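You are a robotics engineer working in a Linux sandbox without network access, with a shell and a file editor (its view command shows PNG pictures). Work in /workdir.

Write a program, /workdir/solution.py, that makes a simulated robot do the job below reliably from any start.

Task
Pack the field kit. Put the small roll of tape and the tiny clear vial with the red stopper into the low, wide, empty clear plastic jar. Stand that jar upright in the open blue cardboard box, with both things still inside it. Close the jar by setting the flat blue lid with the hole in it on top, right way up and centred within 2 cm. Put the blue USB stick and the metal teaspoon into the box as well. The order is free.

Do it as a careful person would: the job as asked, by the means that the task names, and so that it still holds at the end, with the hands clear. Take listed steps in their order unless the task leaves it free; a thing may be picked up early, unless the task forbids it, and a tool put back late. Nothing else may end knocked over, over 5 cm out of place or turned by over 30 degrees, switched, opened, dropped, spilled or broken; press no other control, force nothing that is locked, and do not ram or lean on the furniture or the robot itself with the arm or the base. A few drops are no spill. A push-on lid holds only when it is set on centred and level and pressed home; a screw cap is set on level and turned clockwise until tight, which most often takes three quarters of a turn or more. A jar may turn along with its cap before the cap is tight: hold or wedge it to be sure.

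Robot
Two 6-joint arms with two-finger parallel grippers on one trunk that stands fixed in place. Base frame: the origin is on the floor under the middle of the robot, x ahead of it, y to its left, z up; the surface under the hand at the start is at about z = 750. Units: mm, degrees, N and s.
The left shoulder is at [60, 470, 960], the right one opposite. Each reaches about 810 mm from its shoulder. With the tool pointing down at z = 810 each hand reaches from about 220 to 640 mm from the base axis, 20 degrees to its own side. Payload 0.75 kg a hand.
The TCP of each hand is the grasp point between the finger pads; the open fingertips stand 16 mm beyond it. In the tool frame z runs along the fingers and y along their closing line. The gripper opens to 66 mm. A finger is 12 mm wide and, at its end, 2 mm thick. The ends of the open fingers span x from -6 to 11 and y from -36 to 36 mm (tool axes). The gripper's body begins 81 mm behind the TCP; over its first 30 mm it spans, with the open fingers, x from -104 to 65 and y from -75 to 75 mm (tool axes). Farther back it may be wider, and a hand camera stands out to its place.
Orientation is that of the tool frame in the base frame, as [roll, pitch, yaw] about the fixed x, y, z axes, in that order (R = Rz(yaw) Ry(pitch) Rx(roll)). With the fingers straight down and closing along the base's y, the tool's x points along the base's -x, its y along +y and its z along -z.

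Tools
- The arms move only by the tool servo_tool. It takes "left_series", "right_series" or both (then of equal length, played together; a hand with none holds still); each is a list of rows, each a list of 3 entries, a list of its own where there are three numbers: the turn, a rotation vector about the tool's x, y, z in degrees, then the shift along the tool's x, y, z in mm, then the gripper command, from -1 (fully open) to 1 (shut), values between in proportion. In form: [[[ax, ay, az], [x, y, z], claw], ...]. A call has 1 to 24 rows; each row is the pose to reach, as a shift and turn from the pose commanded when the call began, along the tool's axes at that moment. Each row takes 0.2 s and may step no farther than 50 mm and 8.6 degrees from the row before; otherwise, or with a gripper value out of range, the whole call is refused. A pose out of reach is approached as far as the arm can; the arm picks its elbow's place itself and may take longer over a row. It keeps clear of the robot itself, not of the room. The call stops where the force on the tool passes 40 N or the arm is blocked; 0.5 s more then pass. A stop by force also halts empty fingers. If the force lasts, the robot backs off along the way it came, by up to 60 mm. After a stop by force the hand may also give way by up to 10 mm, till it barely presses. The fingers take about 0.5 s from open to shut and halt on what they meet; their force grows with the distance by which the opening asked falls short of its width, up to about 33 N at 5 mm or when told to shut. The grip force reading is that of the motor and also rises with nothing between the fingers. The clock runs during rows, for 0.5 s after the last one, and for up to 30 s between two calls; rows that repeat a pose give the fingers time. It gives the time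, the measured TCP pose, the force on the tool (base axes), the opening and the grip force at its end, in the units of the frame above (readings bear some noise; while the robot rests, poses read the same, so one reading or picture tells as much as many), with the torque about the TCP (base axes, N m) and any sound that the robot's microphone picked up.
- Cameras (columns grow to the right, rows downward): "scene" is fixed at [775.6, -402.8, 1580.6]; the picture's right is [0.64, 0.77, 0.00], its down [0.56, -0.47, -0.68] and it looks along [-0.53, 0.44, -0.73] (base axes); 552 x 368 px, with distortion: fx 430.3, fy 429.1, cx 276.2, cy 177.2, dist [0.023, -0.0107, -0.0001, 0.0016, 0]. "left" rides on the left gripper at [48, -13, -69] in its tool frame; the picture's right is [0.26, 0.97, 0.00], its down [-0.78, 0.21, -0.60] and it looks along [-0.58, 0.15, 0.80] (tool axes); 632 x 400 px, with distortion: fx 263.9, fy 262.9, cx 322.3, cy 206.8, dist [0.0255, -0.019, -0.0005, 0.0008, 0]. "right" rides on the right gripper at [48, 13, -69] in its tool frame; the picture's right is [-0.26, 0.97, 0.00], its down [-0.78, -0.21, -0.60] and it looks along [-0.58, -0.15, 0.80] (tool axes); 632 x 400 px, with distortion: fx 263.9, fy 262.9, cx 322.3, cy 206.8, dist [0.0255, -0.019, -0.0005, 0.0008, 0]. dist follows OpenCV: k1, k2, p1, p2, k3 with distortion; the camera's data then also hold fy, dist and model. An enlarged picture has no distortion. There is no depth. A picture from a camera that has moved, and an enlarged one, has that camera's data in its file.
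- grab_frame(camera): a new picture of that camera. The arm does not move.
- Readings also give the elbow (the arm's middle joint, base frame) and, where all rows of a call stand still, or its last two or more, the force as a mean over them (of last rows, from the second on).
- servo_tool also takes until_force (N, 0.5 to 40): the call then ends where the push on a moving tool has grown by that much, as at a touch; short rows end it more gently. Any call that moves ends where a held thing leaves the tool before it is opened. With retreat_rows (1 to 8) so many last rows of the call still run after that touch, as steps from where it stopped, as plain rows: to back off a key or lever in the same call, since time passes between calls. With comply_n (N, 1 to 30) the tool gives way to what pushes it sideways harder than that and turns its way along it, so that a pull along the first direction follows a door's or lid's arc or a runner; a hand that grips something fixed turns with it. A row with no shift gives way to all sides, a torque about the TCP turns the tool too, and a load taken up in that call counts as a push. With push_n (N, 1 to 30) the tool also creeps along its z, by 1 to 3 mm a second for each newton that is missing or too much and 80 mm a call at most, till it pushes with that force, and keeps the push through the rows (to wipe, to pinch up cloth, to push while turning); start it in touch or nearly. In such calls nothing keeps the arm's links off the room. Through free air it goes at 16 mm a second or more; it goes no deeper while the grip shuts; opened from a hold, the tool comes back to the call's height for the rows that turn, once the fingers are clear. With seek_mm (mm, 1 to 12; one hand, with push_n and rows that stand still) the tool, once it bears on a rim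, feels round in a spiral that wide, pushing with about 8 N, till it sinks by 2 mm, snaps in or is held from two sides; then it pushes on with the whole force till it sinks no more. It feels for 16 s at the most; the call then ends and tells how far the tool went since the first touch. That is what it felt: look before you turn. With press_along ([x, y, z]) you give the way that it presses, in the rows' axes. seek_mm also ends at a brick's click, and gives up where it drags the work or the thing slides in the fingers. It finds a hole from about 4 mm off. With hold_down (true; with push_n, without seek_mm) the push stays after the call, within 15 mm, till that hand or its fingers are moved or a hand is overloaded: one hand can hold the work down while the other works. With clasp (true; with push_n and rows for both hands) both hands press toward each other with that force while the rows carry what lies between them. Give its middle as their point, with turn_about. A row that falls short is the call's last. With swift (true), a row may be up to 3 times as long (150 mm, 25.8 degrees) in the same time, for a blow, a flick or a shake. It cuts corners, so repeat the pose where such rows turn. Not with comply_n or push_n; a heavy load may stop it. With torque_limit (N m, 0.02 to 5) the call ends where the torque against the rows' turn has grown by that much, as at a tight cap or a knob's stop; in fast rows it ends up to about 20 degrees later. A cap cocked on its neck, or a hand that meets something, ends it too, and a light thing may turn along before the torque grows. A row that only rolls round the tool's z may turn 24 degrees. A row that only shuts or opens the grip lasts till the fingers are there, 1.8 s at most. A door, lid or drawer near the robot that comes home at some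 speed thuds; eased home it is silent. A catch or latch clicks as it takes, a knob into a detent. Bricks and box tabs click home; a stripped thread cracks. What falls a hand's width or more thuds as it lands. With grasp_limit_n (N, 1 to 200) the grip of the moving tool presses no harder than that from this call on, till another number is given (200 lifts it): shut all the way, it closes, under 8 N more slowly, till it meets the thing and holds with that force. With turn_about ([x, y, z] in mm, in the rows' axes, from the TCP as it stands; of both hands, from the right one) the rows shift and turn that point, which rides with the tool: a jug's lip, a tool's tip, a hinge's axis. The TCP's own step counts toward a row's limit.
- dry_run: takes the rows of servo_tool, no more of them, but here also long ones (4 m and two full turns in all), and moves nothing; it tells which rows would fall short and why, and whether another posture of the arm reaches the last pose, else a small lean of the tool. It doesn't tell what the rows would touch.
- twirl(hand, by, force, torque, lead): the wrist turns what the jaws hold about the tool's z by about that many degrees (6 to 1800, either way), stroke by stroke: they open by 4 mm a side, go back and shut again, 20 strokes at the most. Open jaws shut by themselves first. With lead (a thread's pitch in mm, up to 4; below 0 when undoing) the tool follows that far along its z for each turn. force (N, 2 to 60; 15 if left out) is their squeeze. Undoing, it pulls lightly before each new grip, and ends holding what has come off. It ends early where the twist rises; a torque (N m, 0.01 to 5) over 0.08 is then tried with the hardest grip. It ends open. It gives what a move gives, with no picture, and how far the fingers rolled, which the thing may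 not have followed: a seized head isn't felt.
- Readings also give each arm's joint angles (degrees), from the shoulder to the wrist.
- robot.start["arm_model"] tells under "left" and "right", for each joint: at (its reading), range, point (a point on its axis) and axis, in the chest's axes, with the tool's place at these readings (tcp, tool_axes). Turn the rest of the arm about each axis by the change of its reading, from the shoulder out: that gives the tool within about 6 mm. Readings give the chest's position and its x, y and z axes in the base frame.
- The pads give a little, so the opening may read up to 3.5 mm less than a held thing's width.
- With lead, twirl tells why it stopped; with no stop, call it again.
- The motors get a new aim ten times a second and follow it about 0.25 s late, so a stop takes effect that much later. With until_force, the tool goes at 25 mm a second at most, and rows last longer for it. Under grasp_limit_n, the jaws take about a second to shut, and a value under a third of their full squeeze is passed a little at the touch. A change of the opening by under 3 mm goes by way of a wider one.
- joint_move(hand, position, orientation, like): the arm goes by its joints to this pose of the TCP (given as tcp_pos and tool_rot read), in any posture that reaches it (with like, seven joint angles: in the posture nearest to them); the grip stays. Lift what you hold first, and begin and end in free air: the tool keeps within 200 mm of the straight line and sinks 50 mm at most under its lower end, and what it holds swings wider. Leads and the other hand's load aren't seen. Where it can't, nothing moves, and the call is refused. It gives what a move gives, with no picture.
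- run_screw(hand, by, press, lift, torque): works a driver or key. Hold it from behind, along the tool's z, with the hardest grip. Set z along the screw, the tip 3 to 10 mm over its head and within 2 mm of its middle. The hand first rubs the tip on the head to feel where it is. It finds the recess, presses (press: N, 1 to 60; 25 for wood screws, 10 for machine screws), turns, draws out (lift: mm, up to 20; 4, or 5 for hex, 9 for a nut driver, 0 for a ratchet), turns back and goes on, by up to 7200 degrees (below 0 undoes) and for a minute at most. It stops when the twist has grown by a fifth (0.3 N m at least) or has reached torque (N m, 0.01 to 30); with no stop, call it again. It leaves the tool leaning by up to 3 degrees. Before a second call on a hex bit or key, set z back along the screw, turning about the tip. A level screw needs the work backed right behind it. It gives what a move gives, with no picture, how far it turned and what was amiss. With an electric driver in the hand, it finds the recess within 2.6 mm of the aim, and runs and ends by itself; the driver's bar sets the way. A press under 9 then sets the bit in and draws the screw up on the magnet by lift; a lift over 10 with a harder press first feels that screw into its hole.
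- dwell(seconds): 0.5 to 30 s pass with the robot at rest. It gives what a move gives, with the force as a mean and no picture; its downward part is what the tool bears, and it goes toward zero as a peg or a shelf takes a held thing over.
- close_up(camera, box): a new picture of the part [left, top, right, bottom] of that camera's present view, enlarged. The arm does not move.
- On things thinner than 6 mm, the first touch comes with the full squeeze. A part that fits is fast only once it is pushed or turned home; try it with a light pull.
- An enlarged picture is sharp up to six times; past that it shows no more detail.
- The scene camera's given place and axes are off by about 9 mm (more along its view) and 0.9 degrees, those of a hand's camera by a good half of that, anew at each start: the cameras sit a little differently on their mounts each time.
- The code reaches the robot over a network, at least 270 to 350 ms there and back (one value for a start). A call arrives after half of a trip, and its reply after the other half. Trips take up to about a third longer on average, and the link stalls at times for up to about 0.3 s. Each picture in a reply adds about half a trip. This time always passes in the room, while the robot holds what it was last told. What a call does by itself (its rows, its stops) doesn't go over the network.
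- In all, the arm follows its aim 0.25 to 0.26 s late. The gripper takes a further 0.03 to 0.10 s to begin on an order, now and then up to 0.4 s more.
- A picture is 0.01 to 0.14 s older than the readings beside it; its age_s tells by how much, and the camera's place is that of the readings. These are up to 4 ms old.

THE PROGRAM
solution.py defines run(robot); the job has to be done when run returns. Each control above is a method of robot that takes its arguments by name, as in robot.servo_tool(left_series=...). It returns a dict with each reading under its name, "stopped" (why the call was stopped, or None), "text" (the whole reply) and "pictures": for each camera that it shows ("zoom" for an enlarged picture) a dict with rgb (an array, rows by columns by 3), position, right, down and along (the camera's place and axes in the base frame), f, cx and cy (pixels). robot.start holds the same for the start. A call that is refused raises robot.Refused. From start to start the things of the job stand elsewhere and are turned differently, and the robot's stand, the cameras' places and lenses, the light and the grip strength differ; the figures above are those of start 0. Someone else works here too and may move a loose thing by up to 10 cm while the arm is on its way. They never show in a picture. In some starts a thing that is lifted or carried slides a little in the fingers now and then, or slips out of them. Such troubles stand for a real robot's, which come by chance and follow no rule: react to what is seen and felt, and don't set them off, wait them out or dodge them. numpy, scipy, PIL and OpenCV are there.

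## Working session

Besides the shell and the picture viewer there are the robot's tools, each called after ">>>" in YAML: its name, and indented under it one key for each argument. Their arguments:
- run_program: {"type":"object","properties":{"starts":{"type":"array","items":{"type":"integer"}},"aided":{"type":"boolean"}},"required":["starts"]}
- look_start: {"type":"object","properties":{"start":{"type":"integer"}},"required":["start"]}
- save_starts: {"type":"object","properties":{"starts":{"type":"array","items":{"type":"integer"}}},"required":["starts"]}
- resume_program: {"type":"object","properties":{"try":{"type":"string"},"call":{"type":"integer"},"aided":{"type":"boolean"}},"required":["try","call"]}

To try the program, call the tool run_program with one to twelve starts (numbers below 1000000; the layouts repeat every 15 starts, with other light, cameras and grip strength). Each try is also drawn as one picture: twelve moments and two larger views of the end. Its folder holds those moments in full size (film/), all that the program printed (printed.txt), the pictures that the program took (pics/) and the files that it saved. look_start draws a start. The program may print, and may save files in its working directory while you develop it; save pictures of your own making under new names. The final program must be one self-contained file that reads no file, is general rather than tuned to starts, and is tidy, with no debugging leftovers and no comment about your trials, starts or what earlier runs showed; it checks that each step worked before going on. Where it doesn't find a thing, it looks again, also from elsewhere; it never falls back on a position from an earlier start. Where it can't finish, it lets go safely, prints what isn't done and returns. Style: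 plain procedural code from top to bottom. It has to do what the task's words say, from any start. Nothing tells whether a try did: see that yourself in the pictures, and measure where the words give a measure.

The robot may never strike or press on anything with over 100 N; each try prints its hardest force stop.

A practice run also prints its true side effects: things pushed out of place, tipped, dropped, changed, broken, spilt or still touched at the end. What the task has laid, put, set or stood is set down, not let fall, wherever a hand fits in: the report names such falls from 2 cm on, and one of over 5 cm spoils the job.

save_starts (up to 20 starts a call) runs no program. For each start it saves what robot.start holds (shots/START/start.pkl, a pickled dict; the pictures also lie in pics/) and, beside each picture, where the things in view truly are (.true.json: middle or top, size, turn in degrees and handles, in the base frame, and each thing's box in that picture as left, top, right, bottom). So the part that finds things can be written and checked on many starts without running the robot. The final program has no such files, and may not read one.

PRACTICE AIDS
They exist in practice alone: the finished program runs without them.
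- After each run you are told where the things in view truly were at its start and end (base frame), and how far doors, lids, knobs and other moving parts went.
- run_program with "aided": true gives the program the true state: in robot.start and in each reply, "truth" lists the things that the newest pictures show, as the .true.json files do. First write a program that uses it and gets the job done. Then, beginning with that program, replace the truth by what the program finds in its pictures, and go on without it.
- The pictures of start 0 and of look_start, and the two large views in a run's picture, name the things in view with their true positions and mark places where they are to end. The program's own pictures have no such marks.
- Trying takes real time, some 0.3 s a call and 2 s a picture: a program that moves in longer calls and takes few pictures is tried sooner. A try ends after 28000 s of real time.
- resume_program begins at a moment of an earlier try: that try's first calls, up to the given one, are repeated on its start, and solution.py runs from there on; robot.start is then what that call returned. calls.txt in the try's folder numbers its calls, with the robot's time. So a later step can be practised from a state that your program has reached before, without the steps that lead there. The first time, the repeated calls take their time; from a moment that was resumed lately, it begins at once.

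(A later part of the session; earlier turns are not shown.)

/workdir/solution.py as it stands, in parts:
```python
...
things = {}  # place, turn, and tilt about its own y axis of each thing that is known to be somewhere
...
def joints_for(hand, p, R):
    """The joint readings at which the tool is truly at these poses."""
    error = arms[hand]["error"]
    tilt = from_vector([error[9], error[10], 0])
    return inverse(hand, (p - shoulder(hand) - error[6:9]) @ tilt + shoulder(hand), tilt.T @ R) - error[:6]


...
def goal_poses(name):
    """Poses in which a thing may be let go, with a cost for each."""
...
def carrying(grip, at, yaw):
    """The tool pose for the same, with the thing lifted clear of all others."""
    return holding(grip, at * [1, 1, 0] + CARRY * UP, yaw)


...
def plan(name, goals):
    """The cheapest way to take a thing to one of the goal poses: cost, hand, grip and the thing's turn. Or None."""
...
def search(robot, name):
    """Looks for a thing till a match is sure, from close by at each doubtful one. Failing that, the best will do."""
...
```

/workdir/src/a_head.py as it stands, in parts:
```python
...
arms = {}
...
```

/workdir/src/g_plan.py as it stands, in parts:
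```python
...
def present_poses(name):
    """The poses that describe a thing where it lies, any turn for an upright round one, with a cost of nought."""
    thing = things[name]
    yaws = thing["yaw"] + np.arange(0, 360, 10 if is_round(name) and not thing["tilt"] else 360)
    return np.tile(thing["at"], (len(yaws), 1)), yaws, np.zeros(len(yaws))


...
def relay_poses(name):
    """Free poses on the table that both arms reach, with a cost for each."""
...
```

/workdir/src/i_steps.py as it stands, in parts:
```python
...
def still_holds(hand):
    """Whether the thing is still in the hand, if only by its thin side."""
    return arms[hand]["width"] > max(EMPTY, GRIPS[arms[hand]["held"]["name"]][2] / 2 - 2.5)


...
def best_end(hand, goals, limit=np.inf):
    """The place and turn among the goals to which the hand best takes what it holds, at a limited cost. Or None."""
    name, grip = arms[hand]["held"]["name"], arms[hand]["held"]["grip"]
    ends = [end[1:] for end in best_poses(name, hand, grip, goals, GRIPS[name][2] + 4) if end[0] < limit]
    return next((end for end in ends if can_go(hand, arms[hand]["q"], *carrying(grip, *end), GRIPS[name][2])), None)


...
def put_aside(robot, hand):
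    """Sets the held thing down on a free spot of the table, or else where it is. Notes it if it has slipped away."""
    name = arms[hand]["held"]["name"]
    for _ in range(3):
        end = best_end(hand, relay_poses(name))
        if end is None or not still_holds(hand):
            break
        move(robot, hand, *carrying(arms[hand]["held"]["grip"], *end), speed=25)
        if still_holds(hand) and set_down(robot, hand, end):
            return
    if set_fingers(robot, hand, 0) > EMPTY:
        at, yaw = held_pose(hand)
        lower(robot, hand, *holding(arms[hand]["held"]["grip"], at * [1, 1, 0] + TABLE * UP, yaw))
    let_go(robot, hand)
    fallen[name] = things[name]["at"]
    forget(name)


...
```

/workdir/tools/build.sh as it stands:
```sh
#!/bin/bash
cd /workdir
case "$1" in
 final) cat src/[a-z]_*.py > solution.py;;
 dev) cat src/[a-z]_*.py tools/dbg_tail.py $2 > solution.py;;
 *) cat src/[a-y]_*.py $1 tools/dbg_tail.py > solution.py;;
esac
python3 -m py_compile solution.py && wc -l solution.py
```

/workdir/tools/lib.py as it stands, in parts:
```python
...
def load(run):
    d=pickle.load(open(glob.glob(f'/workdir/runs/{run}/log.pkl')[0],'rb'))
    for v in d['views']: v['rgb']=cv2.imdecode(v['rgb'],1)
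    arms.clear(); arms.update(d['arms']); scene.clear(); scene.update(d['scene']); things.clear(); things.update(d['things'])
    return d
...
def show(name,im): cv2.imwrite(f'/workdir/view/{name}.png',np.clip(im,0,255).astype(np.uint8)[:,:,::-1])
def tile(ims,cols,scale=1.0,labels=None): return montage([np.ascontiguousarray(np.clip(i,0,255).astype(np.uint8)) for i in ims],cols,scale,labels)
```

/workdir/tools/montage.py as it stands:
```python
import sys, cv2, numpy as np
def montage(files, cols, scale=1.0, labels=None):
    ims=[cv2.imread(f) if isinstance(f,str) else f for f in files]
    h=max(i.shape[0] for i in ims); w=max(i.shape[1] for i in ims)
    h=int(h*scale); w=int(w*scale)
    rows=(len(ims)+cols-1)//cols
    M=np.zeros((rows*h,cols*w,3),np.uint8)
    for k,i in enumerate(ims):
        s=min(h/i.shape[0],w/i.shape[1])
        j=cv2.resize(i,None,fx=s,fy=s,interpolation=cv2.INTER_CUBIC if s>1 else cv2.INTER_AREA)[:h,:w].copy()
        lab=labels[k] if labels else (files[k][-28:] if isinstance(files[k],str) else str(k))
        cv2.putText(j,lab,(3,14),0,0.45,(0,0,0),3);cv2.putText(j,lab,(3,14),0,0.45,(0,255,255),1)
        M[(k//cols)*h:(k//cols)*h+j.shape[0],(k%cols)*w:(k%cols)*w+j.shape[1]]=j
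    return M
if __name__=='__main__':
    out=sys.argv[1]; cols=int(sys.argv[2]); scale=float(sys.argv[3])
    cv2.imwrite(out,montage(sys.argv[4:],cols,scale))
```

View /workdir/view/a.png

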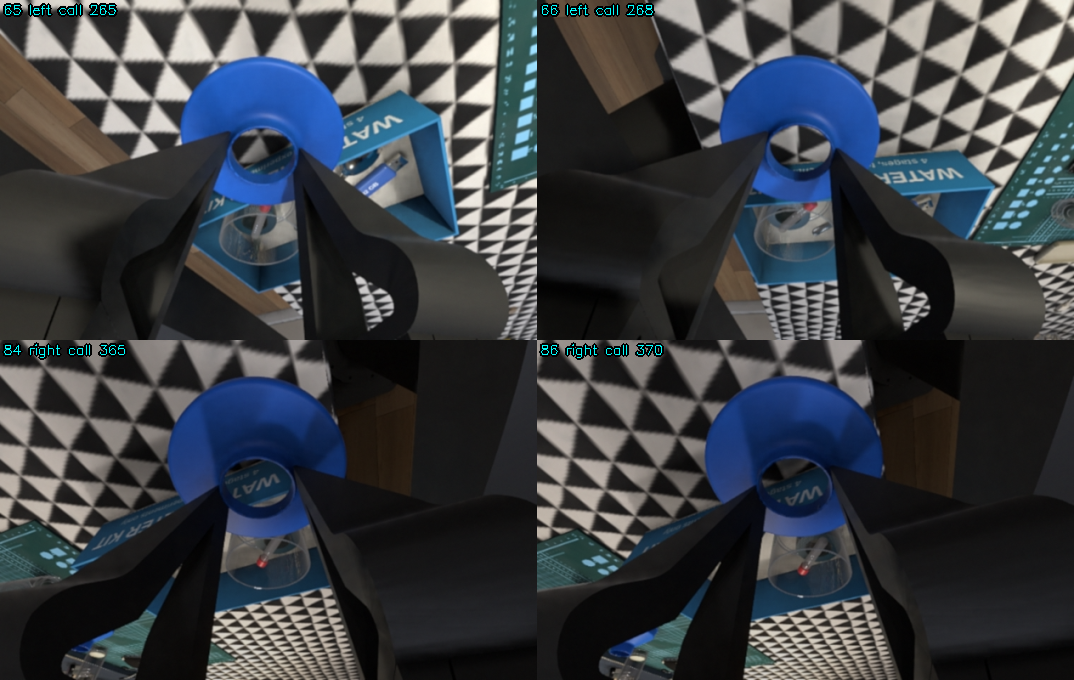

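```bash
cd /workdir && cp -r src old/src_027 && cd tools && cat ed.py && python3 - <<'EOF'
from ed import *
import inspect
f='/workdir/src/i_steps.py'
s=open(f).read()
a='''    """Sets the held thing down on a free spot of the table, or else where it is. Notes it if it has slipped away."""
    name = arms[hand]["held"]["name"]
    for _ in range(3):
        end = best_end(hand, relay_poses(name))
        if end is None or not still_holds(hand):
            break
'''
b='''    """Sets the held thing down on a free spot, else where it was taken, else where it is. Notes it if it is gone."""
    name = arms[hand]["held"]["name"]
    for _ in range(3):
        end = best_end(hand, relay_poses(name)) or name in things and best_end(hand, present_poses(name))
        if not end or not still_holds(hand):
            break
'''
assert s.count(a)==1
open(f,'w').write(s.replace(a,b))
EOF
cat lib.py | head -50; awk 'length>120' ../src/*.py
```

```text
def sub(f,a,b):
    s=open('/workdir/src/'+f).read(); assert s.count(a)==1,(f,a,s.count(a)); open('/workdir/src/'+f,'w').write(s.replace(a,b))
def between(f,a,b,new):
    s=open('/workdir/src/'+f).read(); i=s.index(a); j=s.index(b,i) if b else len(s); open('/workdir/src/'+f,'w').write(s[:i]+new+s[j:])
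import glob,pickle,json,sys,os
sys.path.insert(0,'/workdir/tools')
from montage import montage
for f in sorted(glob.glob('/workdir/src/[a-y]_*.py')): exec(compile(open(f).read(),f,'exec'))
np.set_printoptions(precision=1,suppress=True,linewidth=200,floatmode='fixed')
def load(run):
    d=pickle.load(open(glob.glob(f'/workdir/runs/{run}/log.pkl')[0],'rb'))
    for v in d['views']: v['rgb']=cv2.imdecode(v['rgb'],1)
    arms.clear(); arms.update(d['arms']); scene.clear(); scene.update(d['scene']); things.clear(); things.update(d['things'])
    return d
def recal(v):
    if v['camera']=='scene': v['p'],v['R']=scene_camera(scene['error'])
    else: v['p'],v['R']=hand_camera(v['camera'],v['q'],arms[v['camera']]['error'])
    return v
def show(name,im): cv2.imwrite(f'/workdir/view/{name}.png',np.clip(im,0,255).astype(np.uint8)[:,:,::-1])
def tile(ims,cols,scale=1.0,labels=None): return montage([np.ascontiguousarray(np.clip(i,0,255).astype(np.uint8)) for i in ims],cols,scale,labels)
```

```bash
cd /workdir/tools && cat > t70.py <<'EOF'
from lib import *
import copy
d=load('027_start106'); v=d['views'][63]
things.clear(); things.update(copy.deepcopy(v['things']))
arms['left']['q']=d['views'][61]['q']
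o=plan('lid',goal_poses('lid')); print(o[0],o[1],o[3])
hand,grip=o[1],o[2]
arms[hand]['held']={'name':'lid','grip':grip}; arms[hand]['width']=31.2
arms[hand]['q']=joints_for(hand,*carrying(grip,np.array([300.7,57.3,801.]),48))
print('relay',best_end(hand,relay_poses('lid')))
print('back',best_end(hand,relay_poses('lid')) or 'lid' in things and best_end(hand,present_poses('lid')))
EOF
python3 t70.py; cd /workdir && tools/build.sh final && (python3 -m pyflakes solution.py 2>&1 | head); python3 - <<'EOF'
import ast,re
s=open('/workdir/solution.py').read(); t=ast.parse(s)
names=[n.name for n in t.body if isinstance(n,ast.FunctionDef)]+[x.id for n in t.body if isinstance(n,ast.Assign) for x in n.targets if isinstance(x,ast.Name)]
print('unused:',[n for n in names if len(re.findall(r'\b'+n+r'\b',s))<2])
print('dups:',[n for n in set(names) if names.count(n)>1])
for f in ast.walk(t):
    if isinstance(f,ast.FunctionDef):
        used={n.id for n in ast.walk(f) if isinstance(n,ast.Name) and isinstance(n.ctx,ast.Load)}
        for a in f.args.args:
            if a.arg not in used: print('unused arg',f.name,a.arg)
        for n in ast.walk(f):
            if isinstance(n,ast.Name) and isinstance(n.ctx,ast.Store) and n.id not in used and n.id!='_': print('unused var',f.name,n.id)
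print([l for l in s.splitlines() if re.search(r'print\(|open\(|truth|pickle|imwrite|imread',l)])
print(repr(s[-200:]))
EOF
grep -n "#" solution.py | grep -v -- "-----"
```

```text
0.05404230683567818 left 240.0
relay None
back (array([357.0, 200.2, 750.0]), np.float64(70.0))
1566 solution.py
python3.13: No module named pyflakes
unused: []
dups: []
['def footprint(name, ats, yaws):', '        middles, radii = footprint(name, ats, yaws)', '    middles, radii = footprint(name, ats, yaws)', '            print(f"The {hand} hand\'s camera could not be calibrated.")', '        print("The robot refused a call:", refusal)', '    print("Not packed: " + ", ".join(missing) if missing else "The kit is packed.")']
'  put_aside(robot, hand)\n            park(robot, hand)\n    missing = [name for name in HOME if not is_packed(name)]\n    print("Not packed: " + ", ".join(missing) if missing else "The kit is packed.")\n'
18:CARRY = TABLE + 75  # the level of a thing's underside while it is carried
19:CLEAR = TABLE + 100  # the least level of the fingertips while they travel open
22:TIP = np.array([3.0, 0.0, 16.0])  # the middle between the fingertips' ends, in the tool frame
23:EMPTY = 0.9  # shut fingers that read a smaller opening hold nothing
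26:# Each part of a thing is an upright prism over a rounded rectangle, given in the thing's own frame:
27:# middle along x, half length and half width without the rounding, radius of the rounding, height.
37:# Where the pads bear in the thing's frame, how much lower the fingertips end, the width held, the opening for it.
46:# What is learnt while the program runs.
49:things = {}  # place, turn, and tilt about its own y axis of each thing that is known to be somewhere
50:set_by_hand = set()  # the things that have been set down, not dropped, where they are
51:refuted = {name: [] for name in SHAPES}  # the places where a thing was thought to be and then was not
52:blocked = {name: [] for name in HOME}  # the places where a thing could not be set down
53:fallen = {}  # for each thing that has slipped from the fingers and may lie askew, where that was noticed
54:lost = set()  # the things that a search of the whole table did not find
591:# Hue, its tolerance, and the least saturation.
596:SPOON_HANDLE = (3, (-50, 16, 0, 4.5)), (7, (-18, 16, 0, 3.5)), (10, (10, 12, 0, 2.5))  # height and outline of its parts
962:        # It lies across the roll with its stopper beyond the edge, for the least push would pry that off.
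1016:    over_table = points[..., 2] - TABLE + 10 + 0.4 * hull[:, 2]  # the gripper's body also keeps above low clutter
```

>>> run_program:
  starts: [106,110,111,112,113,114,115,116,117,118,119,120]

```text
start 106: the program ran to its end; ended at 816 s after 335 calls; force stops 0; side effects: none; picture: runs/028_start106/film.png
truly, at the start (base frame, mm): tape roll middle [308.0, 304.0, 759.0], turned 21.0 degrees; collecting jar middle [615.0, 232.0, 778.0], turned -90.0 degrees; small vial middle [535.0, 196.0, 757.0], turned 0.0 degrees; kit box inside top [349.0, 42.0, 752.0], turned -177.0 degrees; jar lid middle [357.0, 197.0, 757.0], turned -67.0 degrees; usb stick middle [470.0, 233.0, 754.0], turned -18.0 degrees; open kit box middle [349.0, 42.0, 776.0], turned -177.0 degrees; teaspoon middle [395.0, -204.0, 757.0], turned -138.0 degrees; vial stopper middle [535.0, 221.0, 758.0], turned 0.0 degrees; porcelain sand sachet middle [575.0, 311.0, 758.0]; foam disc middle [583.0, 36.0, 767.0], turned 83.0 degrees; filter tube middle [598.0, 34.0, 769.0], turned 83.0 degrees; filter pad middle [593.0, 35.0, 764.0], turned 84.0 degrees; funnel middle [637.0, 148.0, 772.0], turned -90.0 degrees; small bag middle [650.0, 433.0, 753.0], turned -94.0 degrees; granite sachet middle [687.0, 319.0, 760.0]
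truly, at the end (base frame, mm): tape roll middle [294.0, 51.0, 765.0], turned -11.0 degrees; collecting jar middle [303.0, 54.0, 777.0], turned 155.0 degrees; kit box inside top [349.0, 42.0, 752.0], turned -177.0 degrees; jar lid middle [304.0, 54.0, 804.0], turned -86.0 degrees; usb stick middle [411.0, 33.0, 756.0], turned 27.0 degrees; open kit box middle [349.0, 42.0, 776.0], turned -177.0 degrees; teaspoon middle [372.0, 48.0, 759.0], turned 36.0 degrees; sponge middle [555.0, -620.0, 766.0]; porcelain sand sachet middle [575.0, 311.0, 758.0]
truly, parts that move: salt jar clasp turns from 0 (shut) to 155 (open) degrees: 155 at the start, 155 to 155 on the way, 155 at the end
The kit is packed.

start 110: the program ran to its end; ended at 762 s after 303 calls; force stops 0; side effects: none; picture: runs/028_start110/film.png
truly, at the start (base frame, mm): tape roll middle [303.0, 262.0, 759.0], turned 63.0 degrees; collecting jar middle [565.0, 132.0, 778.0], turned -90.0 degrees; small vial middle [485.0, 96.0, 757.0], turned 0.0 degrees; kit box inside top [325.0, -168.0, 752.0], turned -91.0 degrees; jar lid middle [262.0, 43.0, 757.0], turned -126.0 degrees; usb stick middle [403.0, 123.0, 754.0], turned -29.0 degrees; open kit box middle [325.0, -168.0, 776.0], turned -91.0 degrees; teaspoon middle [285.0, -360.0, 757.0], turned -95.0 degrees; foam disc middle [533.0, -64.0, 767.0], turned 83.0 degrees; filter tube middle [548.0, -66.0, 769.0], turned 83.0 degrees; filter pad middle [543.0, -66.0, 764.0], turned 84.0 degrees; quartz sand sachet middle [541.0, -1.0, 759.0]; filter tube middle [599.0, -73.0, 769.0], turned 83.0 degrees; vial stopper middle [485.0, 121.0, 758.0], turned 0.0 degrees; enamel dish middle [600.0, -153.0, 756.0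], turned -90.0 degrees; porcelain sand sachet middle [525.0, 210.0, 758.0]
truly, at the end (base frame, mm): tape roll middle [313.0, -121.0, 765.0], turned 110.0 degrees; collecting jar middle [319.0, -114.0, 777.0], turned -122.0 degrees; small vial middle [318.0, -114.0, 778.0], turned 18.0 degrees; kit box inside top [326.0, -165.0, 752.0], turned -91.0 degrees; jar lid middle [319.0, -114.0, 804.0], turned -137.0 degrees; usb stick middle [363.0, -106.0, 756.0], turned -68.0 degrees; open kit box middle [326.0, -165.0, 776.0], turned -91.0 degrees; teaspoon middle [321.0, -189.0, 759.0], turned -127.0 degrees; sponge middle [505.0, -720.0, 766.0]; vial stopper middle [311.0, -90.0, 778.0], turned 18.0 degrees; porcelain sand sachet middle [525.0, 210.0, 758.0]; small bag middle [600.0, 333.0, 753.0], turned -94.0 degrees
truly, parts that move: salt jar clasp turns from 0 (shut) to 155 (open) degrees: 155 at the start, 155 to 155 on the way, 155 at the end
The kit is packed.

start 111: the program ran to its end; ended at 1267 s after 413 calls; force stops 0; side effects: none; picture: runs/028_start111/film.png
truly, at the start (base frame, mm): tape roll middle [234.0, 261.0, 759.0], turned -41.0 degrees; collecting jar middle [565.0, 132.0, 778.0], turned -90.0 degrees; small vial middle [485.0, 96.0, 757.0], turned 0.0 degrees; jar lid middle [264.0, 108.0, 757.0], turned -141.0 degrees; usb stick middle [424.0, -42.0, 754.0], turned 79.0 degrees; open kit box middle [277.0, -144.0, 776.0], turned -2.0 degrees; teaspoon middle [207.0, -314.0, 757.0], turned -66.0 degrees; sponge middle [505.0, -720.0, 766.0]
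truly, at the end (base frame, mm): tape roll middle [222.0, -139.0, 765.0], turned 3.0 degrees; collecting jar middle [230.0, -132.0, 777.0], turned -143.0 degrees; small vial middle [230.0, -140.0, 778.0], turned -18.0 degrees; kit box inside top [277.0, -144.0, 752.0], turned -2.0 degrees; jar lid middle [230.0, -129.0, 807.0], turned -149.0 degrees; usb stick middle [281.0, -127.0, 756.0], turned 73.0 degrees; open kit box middle [277.0, -144.0, 776.0], turned -2.0 degrees; teaspoon middle [297.0, -160.0, 759.0], turned 22.0 degrees; vial stopper middle [238.0, -115.0, 778.0], turned -18.0 degrees; sponge middle [505.0, -720.0, 766.0]; porcelain sand sachet middle [525.0, 211.0, 758.0]
truly, parts that move: lamp head turns from 0 (shut) to 45 (open) degrees: -0 at the start, -0 to -0 on the way, -0 at the end; salt jar clasp turns from 0 (shut) to 155 (open) degrees: 155 at the start, 155 to 155 on the way, 155 at the end; salt jar lid turns from 0 (shut) to 203 (open) degrees: 203.2 at the start, 203.2 to 203.2 on the way, 203.2 at the end; soda jar clasp turns from 0 (shut) to 155 (open) degrees: 155 at the start, 155 to 155 on the way, 155 at the end
The kit is packed.

start 112: the program ran to its end; ended at 746 s after 288 calls; force stops 0; side effects: none; picture: runs/028_start112/film.png
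truly, at the start (base frame, mm): tape roll middle [277.0, 331.0, 759.0], turned -70.0 degrees; collecting jar middle [565.0, 182.0, 778.0], turned -90.0 degrees; small vial middle [485.0, 146.0, 757.0], turned 0.0 degrees; kit box inside top [341.0, -72.0, 752.0], turned -163.0 degrees; jar lid middle [333.0, 92.0, 757.0], turned -17.0 degrees; usb stick middle [393.0, 181.0, 754.0], turned 21.0 degrees; open kit box middle [341.0, -72.0, 776.0], turned -163.0 degrees; teaspoon middle [319.0, -220.0, 757.0], turned -155.0 degrees; vial stopper middle [485.0, 171.0, 758.0], turned 0.0 degrees; porcelain sand sachet middle [525.0, 260.0, 758.0]; funnel middle [587.0, 98.0, 772.0], turned -90.0 degrees; quartz sand sachet middle [541.0, 49.0, 759.0]; cutting mat middle [609.0, 135.0, 751.0], turned -90.0 degrees; granite sachet middle [637.0, 269.0, 760.0]; foam disc middle [533.0, -14.0, 767.0], turned 83.0 degrees; small bag middle [600.0, 383.0, 753.0], turned -94.0 degrees
truly, at the end (base frame, mm): tape roll middle [285.0, -80.0, 765.0], turned -35.0 degrees; collecting jar middle [286.0, -72.0, 777.0], turned -107.0 degrees; small vial middle [286.0, -79.0, 778.0], turned -18.0 degrees; kit box inside top [340.0, -71.0, 752.0], turned -162.0 degrees; jar lid middle [287.0, -72.0, 804.0], turned -35.0 degrees; usb stick middle [336.0, -46.0, 756.0], turned 90.0 degrees; open kit box middle [340.0, -71.0, 776.0], turned -162.0 degrees; teaspoon middle [361.0, -76.0, 759.0], turned 42.0 degrees; sponge middle [505.0, -670.0, 766.0]; porcelain sand sachet middle [525.0, 260.0, 758.0]; small bag middle [600.0, 383.0, 753.0], turned -94.0 degrees
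truly, parts that move: salt jar clasp turns from 0 (shut) to 155 (open) degrees: 155 at the start, 155 to 155 on the way, 155 at the end
The kit is packed.

start 113: the program ran to its end; ended at 740 s after 294 calls; force stops 0; side effects: none; picture: runs/028_start113/film.png
truly, at the start (base frame, mm): tape roll middle [420.0, 253.0, 759.0], turned 133.0 degrees; collecting jar middle [615.0, 132.0, 778.0], turned -90.0 degrees; kit box inside top [401.0, -88.0, 752.0], turned 2.0 degrees; jar lid middle [266.0, 40.0, 757.0], turned -22.0 degrees; usb stick middle [466.0, 68.0, 754.0], turned 92.0 degrees; open kit box middle [401.0, -88.0, 776.0], turned 2.0 degrees; teaspoon middle [427.0, -276.0, 757.0], turned 126.0 degrees; foam disc middle [583.0, -64.0, 767.0], turned 83.0 degrees; filter tube middle [598.0, -66.0, 769.0], turned 83.0 degrees; filter pad middle [593.0, -65.0, 764.0], turned 84.0 degrees; quartz sand sachet middle [591.0, -1.0, 759.0]; vial stopper middle [535.0, 121.0, 758.0], turned 0.0 degrees; filter tube middle [649.0, -72.0, 769.0], turned 83.0 degrees; enamel dish middle [651.0, -153.0, 756.0], turned -90.0 degrees; funnel middle [637.0, 48.0, 772.0], turned -90.0 degrees; filter tube middle [663.0, -14.0, 769.0], turned -39.0 degrees
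truly, at the end (base frame, mm): tape roll middle [357.0, -75.0, 765.0], turned -47.0 degrees; collecting jar middle [347.0, -77.0, 777.0], turned 176.0 degrees; small vial middle [352.0, -77.0, 778.0], turned 66.0 degrees; kit box inside top [401.0, -88.0, 752.0], turned 2.0 degrees; jar lid middle [347.0, -78.0, 804.0], turned -35.0 degrees; usb stick middle [463.0, -108.0, 756.0], turned -34.0 degrees; open kit box middle [401.0, -88.0, 776.0], turned 2.0 degrees; teaspoon middle [420.0, -90.0, 759.0], turned 38.0 degrees; vial stopper middle [328.0, -67.0, 778.0], turned 66.0 degrees
truly, parts that move: salt jar clasp turns from 0 (shut) to 155 (open) degrees: 155 at the start, 155 to 155 on the way, 155 at the end; lamp head turns from 0 (shut) to 45 (open) degrees: -0 at the start, -0 to -0 on the way, -0 at the end
The kit is packed.

start 114: the program ran to its end; ended at 704 s after 283 calls; force stops 0; side effects: none; picture: runs/028_start114/film.png
truly, at the start (base frame, mm): tape roll middle [263.0, 331.0, 759.0], turned 179.0 degrees; collecting jar middle [565.0, 182.0, 778.0], turned -90.0 degrees; kit box inside top [315.0, -61.0, 752.0], turned -8.0 degrees; jar lid middle [367.0, 106.0, 757.0], turned 129.0 degrees; usb stick middle [368.0, 206.0, 754.0], turned 103.0 degrees; open kit box middle [315.0, -61.0, 776.0], turned -8.0 degrees; teaspoon middle [252.0, -300.0, 757.0], turned -26.0 degrees; foam disc middle [533.0, -14.0, 767.0], turned 83.0 degrees; filter tube middle [548.0, -16.0, 769.0], turned 83.0 degrees; filter pad middle [543.0, -15.0, 764.0], turned 84.0 degrees; quartz sand sachet middle [541.0, 49.0, 759.0]; filter tube middle [599.0, -22.0, 769.0], turned 83.0 degrees; enamel dish middle [601.0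, -103.0, 756.0], turned -90.0 degrees; vial stopper middle [485.0, 171.0, 758.0], turned 0.0 degrees; filter tube middle [613.0, 36.0, 769.0], turned -39.0 degrees; funnel middle [587.0, 98.0, 772.0], turned -90.0 degrees
truly, at the end (base frame, mm): tape roll middle [255.0, -38.0, 765.0], turned 145.0 degrees; collecting jar middle [264.0, -40.0, 777.0], turned -137.0 degrees; small vial middle [260.0, -36.0, 778.0], turned -91.0 degrees; kit box inside top [315.0, -61.0, 752.0], turned -8.0 degrees; jar lid middle [263.0, -41.0, 804.0], turned 105.0 degrees; usb stick middle [321.0, -44.0, 756.0], turned -116.0 degrees; open kit box middle [315.0, -61.0, 776.0], turned -8.0 degrees; teaspoon middle [338.0, -74.0, 759.0], turned 17.0 degrees; sponge middle [505.0, -670.0, 766.0]; porcelain sand sachet middle [525.0, 261.0, 758.0]; small bag middle [600.0, 383.0, 753.0], turned -94.0 degrees
truly, parts that move: salt jar clasp turns from 0 (shut) to 155 (open) degrees: 155 at the start, 155 to 155 on the way, 155 at the end
The kit is packed.

start 115: the program ran to its end; ended at 736 s after 291 calls; force stops 0; side effects: none; picture: runs/028_start115/film.png
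truly, at the start (base frame, mm): tape roll middle [392.0, 132.0, 759.0], turned 151.0 degrees; collecting jar middle [565.0, 182.0, 778.0], turned -90.0 degrees; small vial middle [485.0, 146.0, 757.0], turned 0.0 degrees; kit box inside top [325.0, -74.0, 752.0], turned 11.0 degrees; jar lid middle [228.0, 75.0, 757.0], turned -111.0 degrees; usb stick middle [376.0, 54.0, 754.0], turned -180.0 degrees; open kit box middle [325.0, -74.0, 776.0], turned 11.0 degrees; teaspoon middle [308.0, -220.0, 757.0], turned -26.0 degrees; vial stopper middle [485.0, 171.0, 758.0], turned 0.0 degrees; porcelain sand sachet middle [525.0, 260.0, 758.0]; quartz sand sachet middle [541.0, 49.0, 759.0]; foam disc middle [533.0, -14.0, 767.0], turned 83.0 degrees; funnel middle [587.0, 98.0, 772.0], turned -90.0 degrees; filter tube middle [548.0, -16.0, 769.0], turned 83.0 degrees; filter pad middle [543.0, -16.0, 764.0], turned 84.0 degrees; cutting mat middle [609.0, 135.0, 751.0], turned -90.0 degrees
truly, at the end (base frame, mm): tape roll middle [271.0, -79.0, 765.0], turned -147.0 degrees; collecting jar middle [272.0, -71.0, 777.0], turned -132.0 degrees; small vial middle [271.0, -80.0, 778.0], turned -18.0 degrees; kit box inside top [325.0, -74.0, 752.0], turned 11.0 degrees; jar lid middle [271.0, -71.0, 804.0], turned -117.0 degrees; usb stick middle [322.0, -50.0, 756.0], turned -48.0 degrees; open kit box middle [325.0, -74.0, 776.0], turned 11.0 degrees; teaspoon middle [344.0, -84.0, 759.0], turned 35.0 degrees; sponge middle [505.0, -670.0, 766.0]; porcelain sand sachet middle [525.0, 260.0, 758.0]; small bag middle [600.0, 383.0, 753.0], turned -94.0 degrees
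truly, parts that move: lamp head turns from 0 (shut) to 45 (open) degrees: -0 at the start, -0 to -0 on the way, -0 at the end; salt jar clasp turns from 0 (shut) to 155 (open) degrees: 155 at the start, 155 to 155 on the way, 155 at the end
The kit is packed.

start 116: the program ran to its end; ended at 682 s after 274 calls; force stops 0; side effects: none; picture: runs/028_start116/film.png
truly, at the start (base frame, mm): tape roll middle [456.0, 413.0, 759.0], turned 103.0 degrees; collecting jar middle [615.0, 232.0, 778.0], turned -90.0 degrees; small vial middle [535.0, 196.0, 757.0], turned 0.0 degrees; kit box inside top [372.0, 11.0, 752.0], turned 0.0 degrees; jar lid middle [372.0, 141.0, 757.0], turned -178.0 degrees; usb stick middle [480.0, 234.0, 754.0], turned -44.0 degrees; open kit box middle [372.0, 11.0, 776.0], turned 0.0 degrees; teaspoon middle [397.0, -175.0, 757.0], turned -84.0 degrees; foam disc middle [583.0, 36.0, 767.0], turned 83.0 degrees; filter tube middle [598.0, 34.0, 769.0], turned 83.0 degrees; filter pad middle [593.0, 35.0, 764.0], turned 84.0 degrees; vial stopper middle [535.0, 221.0, 758.0], turned 0.0 degrees; quartz sand sachet middle [591.0, 99.0, 759.0]; porcelain sand sachet middle [575.0, 311.0, 758.0]; filter tube middle [649.0, 28.0, 769.0], turned 83.0 degrees; enamel dish middle [651.0, -53.0, 756.0], turned -90.0 degrees
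truly, at the end (base frame, mm): tape roll middle [320.0, 25.0, 765.0], turned 49.0 degrees; collecting jar middle [318.0, 17.0, 777.0], turned -15.0 degrees; small vial middle [317.0, 19.0, 778.0], turned 126.0 degrees; kit box inside top [372.0, 11.0, 752.0], turned 0.0 degrees; jar lid middle [320.0, 18.0, 807.0], turned 167.0 degrees; usb stick middle [374.0, 29.0, 756.0], turned -108.0 degrees; open kit box middle [372.0, 11.0, 776.0], turned 0.0 degrees; teaspoon middle [388.0, -4.0, 759.0], turned 23.0 degrees; sponge middle [555.0, -620.0, 766.0]; porcelain sand sachet middle [575.0, 311.0, 758.0]
truly, parts that move: salt jar clasp turns from 0 (shut) to 155 (open) degrees: 155 at the start, 155 to 155 on the way, 155 at the end
The kit is packed.

start 117: the program ran to its end; ended at 859 s after 338 calls; force stops 0; side effects: none; picture: runs/028_start117/film.png
truly, at the start (base frame, mm): tape roll middle [240.0, 244.0, 759.0], turned 152.0 degrees; collecting jar middle [565.0, 182.0, 778.0], turned -90.0 degrees; small vial middle [485.0, 146.0, 757.0], turned 0.0 degrees; kit box inside top [323.0, -129.0, 752.0], turned 171.0 degrees; jar lid middle [295.0, 142.0, 757.0], turned 158.0 degrees; usb stick middle [399.0, 128.0, 754.0], turned 141.0 degrees; open kit box middle [323.0, -129.0, 776.0], turned 171.0 degrees; teaspoon middle [408.0, -259.0, 757.0], turned 11.0 degrees; vial stopper middle [485.0, 171.0, 758.0], turned 0.0 degrees; foam disc middle [533.0, -14.0, 767.0], turned 83.0 degrees; filter tube middle [548.0, -16.0, 769.0], turned 83.0 degrees; filter pad middle [543.0, -15.0, 764.0], turned 84.0 degrees; porcelain sand sachet middle [525.0, 261.0, 758.0]; quartz sand sachet middle [541.0, 49.0, 759.0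]; filter tube middle [599.0, -22.0, 769.0], turned 83.0 degrees; enamel dish middle [601.0, -103.0, 756.0], turned -90.0 degrees
truly, at the end (base frame, mm): tape roll middle [287.0, -102.0, 765.0], turned -168.0 degrees; collecting jar middle [277.0, -99.0, 777.0], turned -131.0 degrees; small vial middle [285.0, -100.0, 778.0], turned 31.0 degrees; kit box inside top [323.0, -129.0, 752.0], turned 171.0 degrees; jar lid middle [277.0, -100.0, 807.0], turned 135.0 degrees; usb stick middle [327.0, -104.0, 756.0], turned 77.0 degrees; open kit box middle [323.0, -129.0, 776.0], turned 171.0 degrees; teaspoon middle [343.0, -133.0, 759.0], turned 27.0 degrees; sponge middle [505.0, -670.0, 766.0]; porcelain sand sachet middle [525.0, 261.0, 758.0]; small bag middle [600.0, 383.0, 753.0], turned -94.0 degrees
truly, parts that move: salt jar clasp turns from 0 (shut) to 155 (open) degrees: 155 at the start, 155 to 155 on the way, 155 at the end; salt jar lid turns from 0 (shut) to 203 (open) degrees: 203.2 at the start, 203.2 to 203.2 on the way, 203.2 at the end
The kit is packed.

start 118: the program ran to its end; ended at 680 s after 268 calls; force stops 0; side effects: none; picture: runs/028_start118/film.png
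truly, at the start (base frame, mm): tape roll middle [358.0, 114.0, 759.0], turned 90.0 degrees; collecting jar middle [565.0, 182.0, 778.0], turned -90.0 degrees; small vial middle [485.0, 146.0, 757.0], turned 0.0 degrees; kit box inside top [326.0, -56.0, 752.0], turned 167.0 degrees; jar lid middle [271.0, 107.0, 757.0], turned -148.0 degrees; usb stick middle [396.0, 183.0, 754.0], turned -152.0 degrees; open kit box middle [326.0, -56.0, 776.0], turned 167.0 degrees; teaspoon middle [341.0, -252.0, 757.0], turned 157.0 degrees; vial stopper middle [485.0, 171.0, 758.0], turned 0.0 degrees; porcelain sand sachet middle [525.0, 260.0, 758.0]; foam disc middle [533.0, -14.0, 767.0], turned 83.0 degrees; filter tube middle [548.0, -16.0, 769.0], turned 83.0 degrees; filter pad middle [543.0, -16.0, 764.0], turned 84.0 degrees; quartz sand sachet middle [541.0, 49.0, 759.0]; filter tube middle [599.0, -23.0, 769.0], turned 83.0 degrees; enamel dish middle [600.0, -103.0, 756.0], turned -90.0 degrees
truly, at the end (base frame, mm): tape roll middle [282.0, -35.0, 765.0], turned 64.0 degrees; collecting jar middle [282.0, -26.0, 777.0], turned -106.0 degrees; small vial middle [283.0, -30.0, 778.0], turned -29.0 degrees; kit box inside top [326.0, -56.0, 752.0], turned 167.0 degrees; jar lid middle [282.0, -26.0, 804.0], turned -159.0 degrees; usb stick middle [379.0, -87.0, 756.0], turned 143.0 degrees; open kit box middle [326.0, -56.0, 776.0], turned 167.0 degrees; teaspoon middle [343.0, -61.0, 759.0], turned 23.0 degrees; sponge middle [505.0, -670.0, 766.0]; porcelain sand sachet middle [525.0, 260.0, 758.0]; small bag middle [600.0, 383.0, 753.0], turned -94.0 degrees
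truly, parts that move: salt jar clasp turns from 0 (shut) to 155 (open) degrees: 155 at the start, 155 to 155 on the way, 155 at the end
The kit is packed.

start 119: the program ran to its end; ended at 708 s after 285 calls; force stops 0; side effects: none; picture: runs/028_start119/film.png
truly, at the start (base frame, mm): tape roll middle [276.0, 250.0, 759.0], turned -7.0 degrees; collecting jar middle [565.0, 182.0, 778.0], turned -90.0 degrees; small vial middle [485.0, 146.0, 757.0], turned 0.0 degrees; kit box inside top [330.0, -70.0, 752.0], turned 0.0 degrees; jar lid middle [254.0, 134.0, 757.0], turned -120.0 degrees; usb stick middle [349.0, 182.0, 754.0], turned 114.0 degrees; open kit box middle [330.0, -70.0, 776.0], turned 0.0 degrees; teaspoon middle [260.0, -322.0, 757.0], turned 41.0 degrees; porcelain sand sachet middle [525.0, 260.0, 758.0]; vial stopper middle [485.0, 171.0, 758.0], turned 0.0 degrees; foam disc middle [533.0, -14.0, 767.0], turned 83.0 degrees; filter tube middle [548.0, -16.0, 769.0], turned 83.0 degrees; filter pad middle [543.0, -16.0, 764.0], turned 84.0 degrees; small bag middle [600.0, 383.0, 753.0], turned -94.0 degrees; granite sachet middle [637.0, 269.0, 760.0]; quartz sand sachet middle [541.0, 49.0, 759.0]
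truly, at the end (base frame, mm): tape roll middle [275.0, -57.0, 765.0], turned -24.0 degrees; collecting jar middle [282.0, -54.0, 777.0], turned -134.0 degrees; small vial middle [276.0, -59.0, 778.0], turned -114.0 degrees; kit box inside top [330.0, -70.0, 752.0], turned 0.0 degrees; jar lid middle [282.0, -53.0, 804.0], turned -118.0 degrees; usb stick middle [327.0, -50.0, 756.0], turned 95.0 degrees; open kit box middle [330.0, -70.0, 776.0], turned 0.0 degrees; teaspoon middle [344.0, -84.0, 759.0], turned 24.0 degrees; sponge middle [505.0, -670.0, 766.0]; porcelain sand sachet middle [525.0, 260.0, 758.0]; small bag middle [600.0, 383.0, 753.0], turned -94.0 degrees; vial stopper middle [300.0, -69.0, 778.0], turned -114.0 degrees
truly, parts that move: salt jar clasp turns from 0 (shut) to 155 (open) degrees: 155 at the start, 155 to 155 on the way, 155 at the end
The kit is packed.

start 120: the program ran to its end; ended at 690 s after 274 calls; force stops 0; side effects: none; picture: runs/028_start120/film.png
truly, at the start (base frame, mm): tape roll middle [248.0, 276.0, 759.0], turned 101.0 degrees; collecting jar middle [615.0, 232.0, 778.0], turned -90.0 degrees; small vial middle [535.0, 196.0, 757.0], turned 0.0 degrees; kit box inside top [323.0, -43.0, 752.0], turned 174.0 degrees; jar lid middle [345.0, 117.0, 757.0], turned -82.0 degrees; usb stick middle [425.0, 70.0, 754.0], turned -107.0 degrees; open kit box middle [323.0, -43.0, 776.0], turned 174.0 degrees; teaspoon middle [282.0, -271.0, 757.0], turned -101.0 degrees; foam disc middle [583.0, 36.0, 767.0], turned 83.0 degrees; filter tube middle [598.0, 34.0, 769.0], turned 83.0 degrees; filter pad middle [593.0, 34.0, 764.0], turned 84.0 degrees; quartz sand sachet middle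 [591.0, 99.0, 759.0]; filter tube middle [649.0, 27.0, 769.0], turned 83.0 degrees; enamel dish middle [650.0, -53.0, 756.0], turned -90.0 degrees; vial stopper middle [535.0, 221.0, 758.0], turned 0.0 degrees; filter tube middle [663.0, 85.0, 769.0], turned -39.0 degrees
truly, at the end (base frame, mm): tape roll middle [270.0, -17.0, 765.0], turned 73.0 degrees; collecting jar middle [266.0, -26.0, 777.0], turned -38.0 degrees; small vial middle [268.0, -18.0, 778.0], turned -161.0 degrees; kit box inside top [323.0, -43.0, 752.0], turned 174.0 degrees; jar lid middle [266.0, -27.0, 804.0], turned -94.0 degrees; usb stick middle [329.0, -27.0, 756.0], turned -114.0 degrees; open kit box middle [323.0, -43.0, 776.0], turned 174.0 degrees; teaspoon middle [340.0, -57.0, 759.0], turned 18.0 degrees; sponge middle [555.0, -620.0, 766.0]; porcelain sand sachet middle [575.0, 310.0, 758.0]
truly, parts that move: salt jar clasp turns from 0 (shut) to 155 (open) degrees: 155 at the start, 155 to 155 on the way, 155 at the end
The kit is packed.
```

```bash
cd /workdir && cmp solution.py runs/028_start120/solution.py && echo same; head -c 1500 runs/028_start111/calls.txt; echo; tail -5 runs/028_start111/calls.txt; ls runs/028_start106/pics | tail -8; ls runs/028_start106/film; for s in 106 110 111 112 113 114 115 116 117 118 119 120; do echo $s $(grep -c grasp_limit runs/028_start$s/calls.txt) $(grep -c close_up runs/028_start$s/calls.txt) $(grep -ciE "thud|sound|slip|left the|stopped" runs/028_start$s/calls.txt); done
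```

```text
same
1 1.3 s joint_move
2 2.7 s joint_move
3 4.6 s dwell
4 4.9 s close_up
5 5.4 s close_up
6 5.9 s close_up
7 6.4 s close_up
8 6.9 s close_up
9 7.5 s close_up
10 12.1 s servo_tool
11 12.5 s grab_frame
12 17.9 s servo_tool
13 18.2 s grab_frame
14 20.7 s servo_tool
15 26.4 s servo_tool
16 29.5 s servo_tool
17 29.8 s grab_frame
18 32.5 s servo_tool
19 38.1 s servo_tool
20 38.5 s grab_frame
21 44.6 s servo_tool
22 48.5 s servo_tool
23 48.9 s grab_frame
24 53.2 s servo_tool
25 53.6 s grab_frame
26 59.8 s servo_tool
27 65.4 s servo_tool
28 70.3 s servo_tool
29 70.7 s grab_frame
30 77.5 s servo_tool
31 82.0 s servo_tool
32 85.2 s servo_tool
33 85.6 s grab_frame
34 91.1 s servo_tool
35 91.4 s grab_frame
36 94.1 s servo_tool
37 99.7 s servo_tool
38 102.8 s servo_tool
39 103.1 s grab_frame
40 105.7 s servo_tool
41 111.4 s servo_tool
42 111.7 s grab_frame
43 117.8 s servo_tool
44 121.7 s servo_tool
45 122.0 s grab_frame
46 126.4 s servo_tool
47 126.8 s grab_frame
48 132.9 s servo_tool
49 138.6 s servo_tool
50 143.4 s servo_tool
51 143.8 s grab_frame
52 151.2 s servo_tool
53 155.3 s servo_tool
54 155.6 s close_up
55 156.1 s close_up
56 156.6 s close_up
57 157.1 s close_up
58 157.6 s close_up
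59 158.1 s close_up
60 158.6 s close_up
61 189.1 s close_up
62 189.6 s close_up
63 190.1 s close_up
64 190.6 s close_up
65 191.1 s close_up
66 191.6 s close_up
67 192.1 s close_up
68 222.7 s servo_tool
69 223.1 s grab_frame
70 230.8 s servo_tool
71 231.8 s servo_tool
72 232.2 s grab_frame
73 240.3 s servo
409 1258.2 s servo_tool
410 1260.5 s servo_tool
411 1260.8 s close_up
412 1262.7 s grab_frame
413 1267.2 s servo_tool
369_left.json
369_left.png
372_left.json
372_left.png
380_zoom.json
380_zoom.png
381_left.json
381_left.png
00_0s.png
01_30s.png
02_57s.png
03_94s.png
04_121s.png
05_196s.png
06_251s.png
07_314s.png
08_393s.png
09_545s.png
10_675s.png
11_816s.png
106 0 40 0
110 0 32 0
111 0 46 0
112 0 36 0
113 0 27 0
114 0 24 0
115 0 36 0
116 0 25 0
117 0 44 0
118 0 26 0
119 0 24 0
120 0 24 0
```

View /workdir/runs/028_start111/film.png

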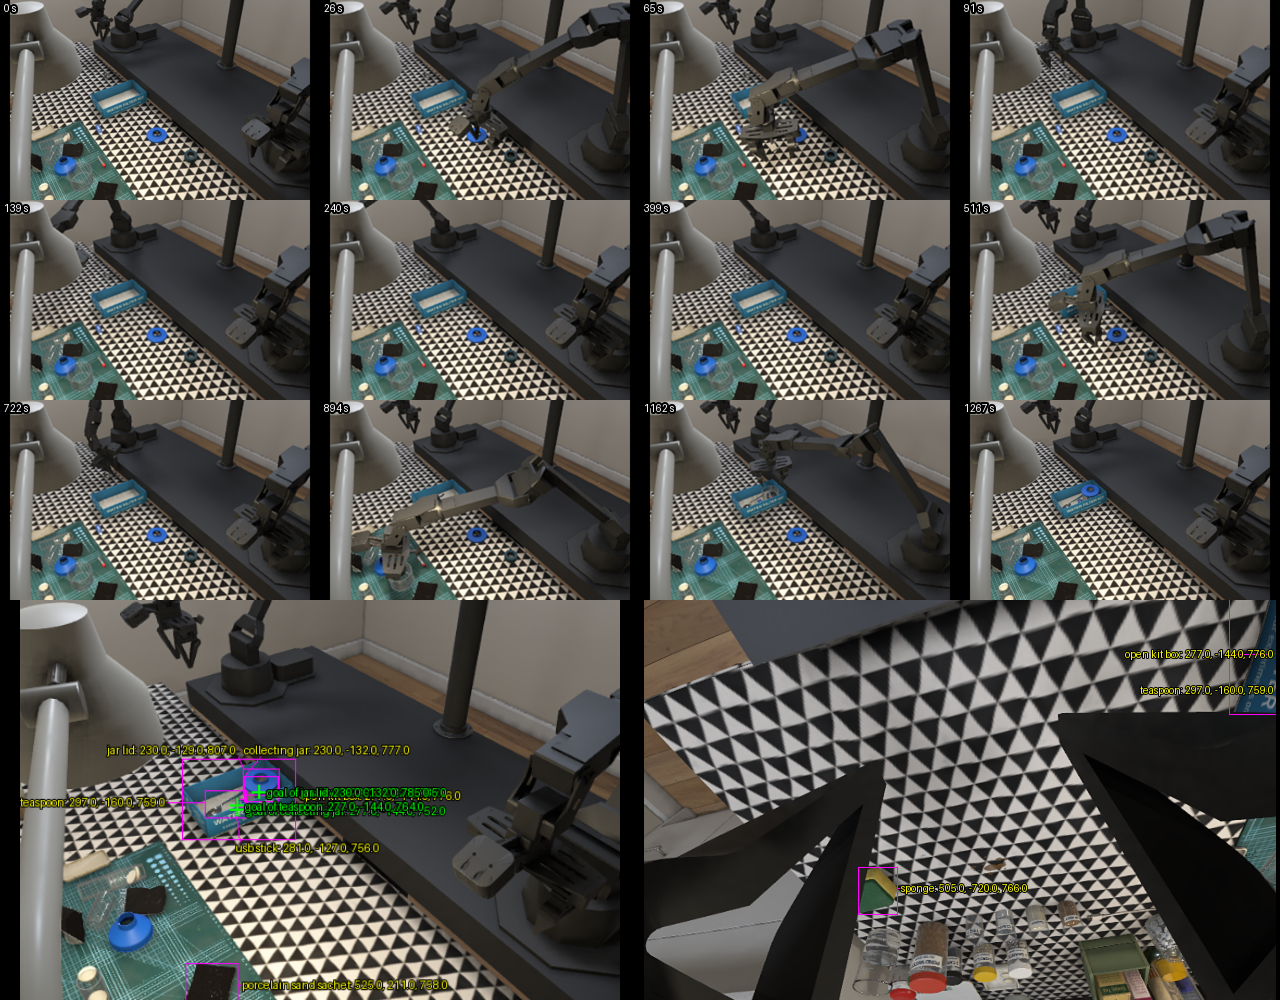

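```bash
cd /workdir/tools && cat > t71.py <<'EOF'
from lib import *
def rd(f): return cv2.imread(f)[:,:,::-1]
S=[106,110,111,112,113,114,115,116,117,118,119,120]
def hp(s): return [f for f in sorted(glob.glob(f'/workdir/runs/028_start{s}/pics/*.png')) if 'left' in f or 'right' in f]
show('a',tile([rd(hp(s)[-1]) for s in S],3,0.7,[str(s) for s in S]))
for s,name in ((117,'b'),(110,'c')):
    fs=hp(s)[16:]
    show(name,tile([rd(f) for f in fs],7,0.33,[os.path.basename(f)[:-4] for f in fs]))
for s in S: print(s,len(hp(s)))
print(open(hp(117)[-1][:-4]+'.json').read()[:900])
EOF
python3 t71.py
```

```text
106 50
110 45
111 76
112 44
113 43
114 43
115 44
116 43
117 49
118 43
119 45
120 43
{"position": [238.0, -4.0, 970.1], "right": [0.839, 0.5425, -0.0432], "down": [0.4215, -0.5976, 0.682], "along": [0.3442, -0.5904, -0.7301], "f": 263.9, "cx": 322.3, "cy": 206.8, "fy": 262.9, "dist": [0.0255, -0.019, -0.0005, 0.0008, 0], "model": "radial", "age_s": 0.027}
```

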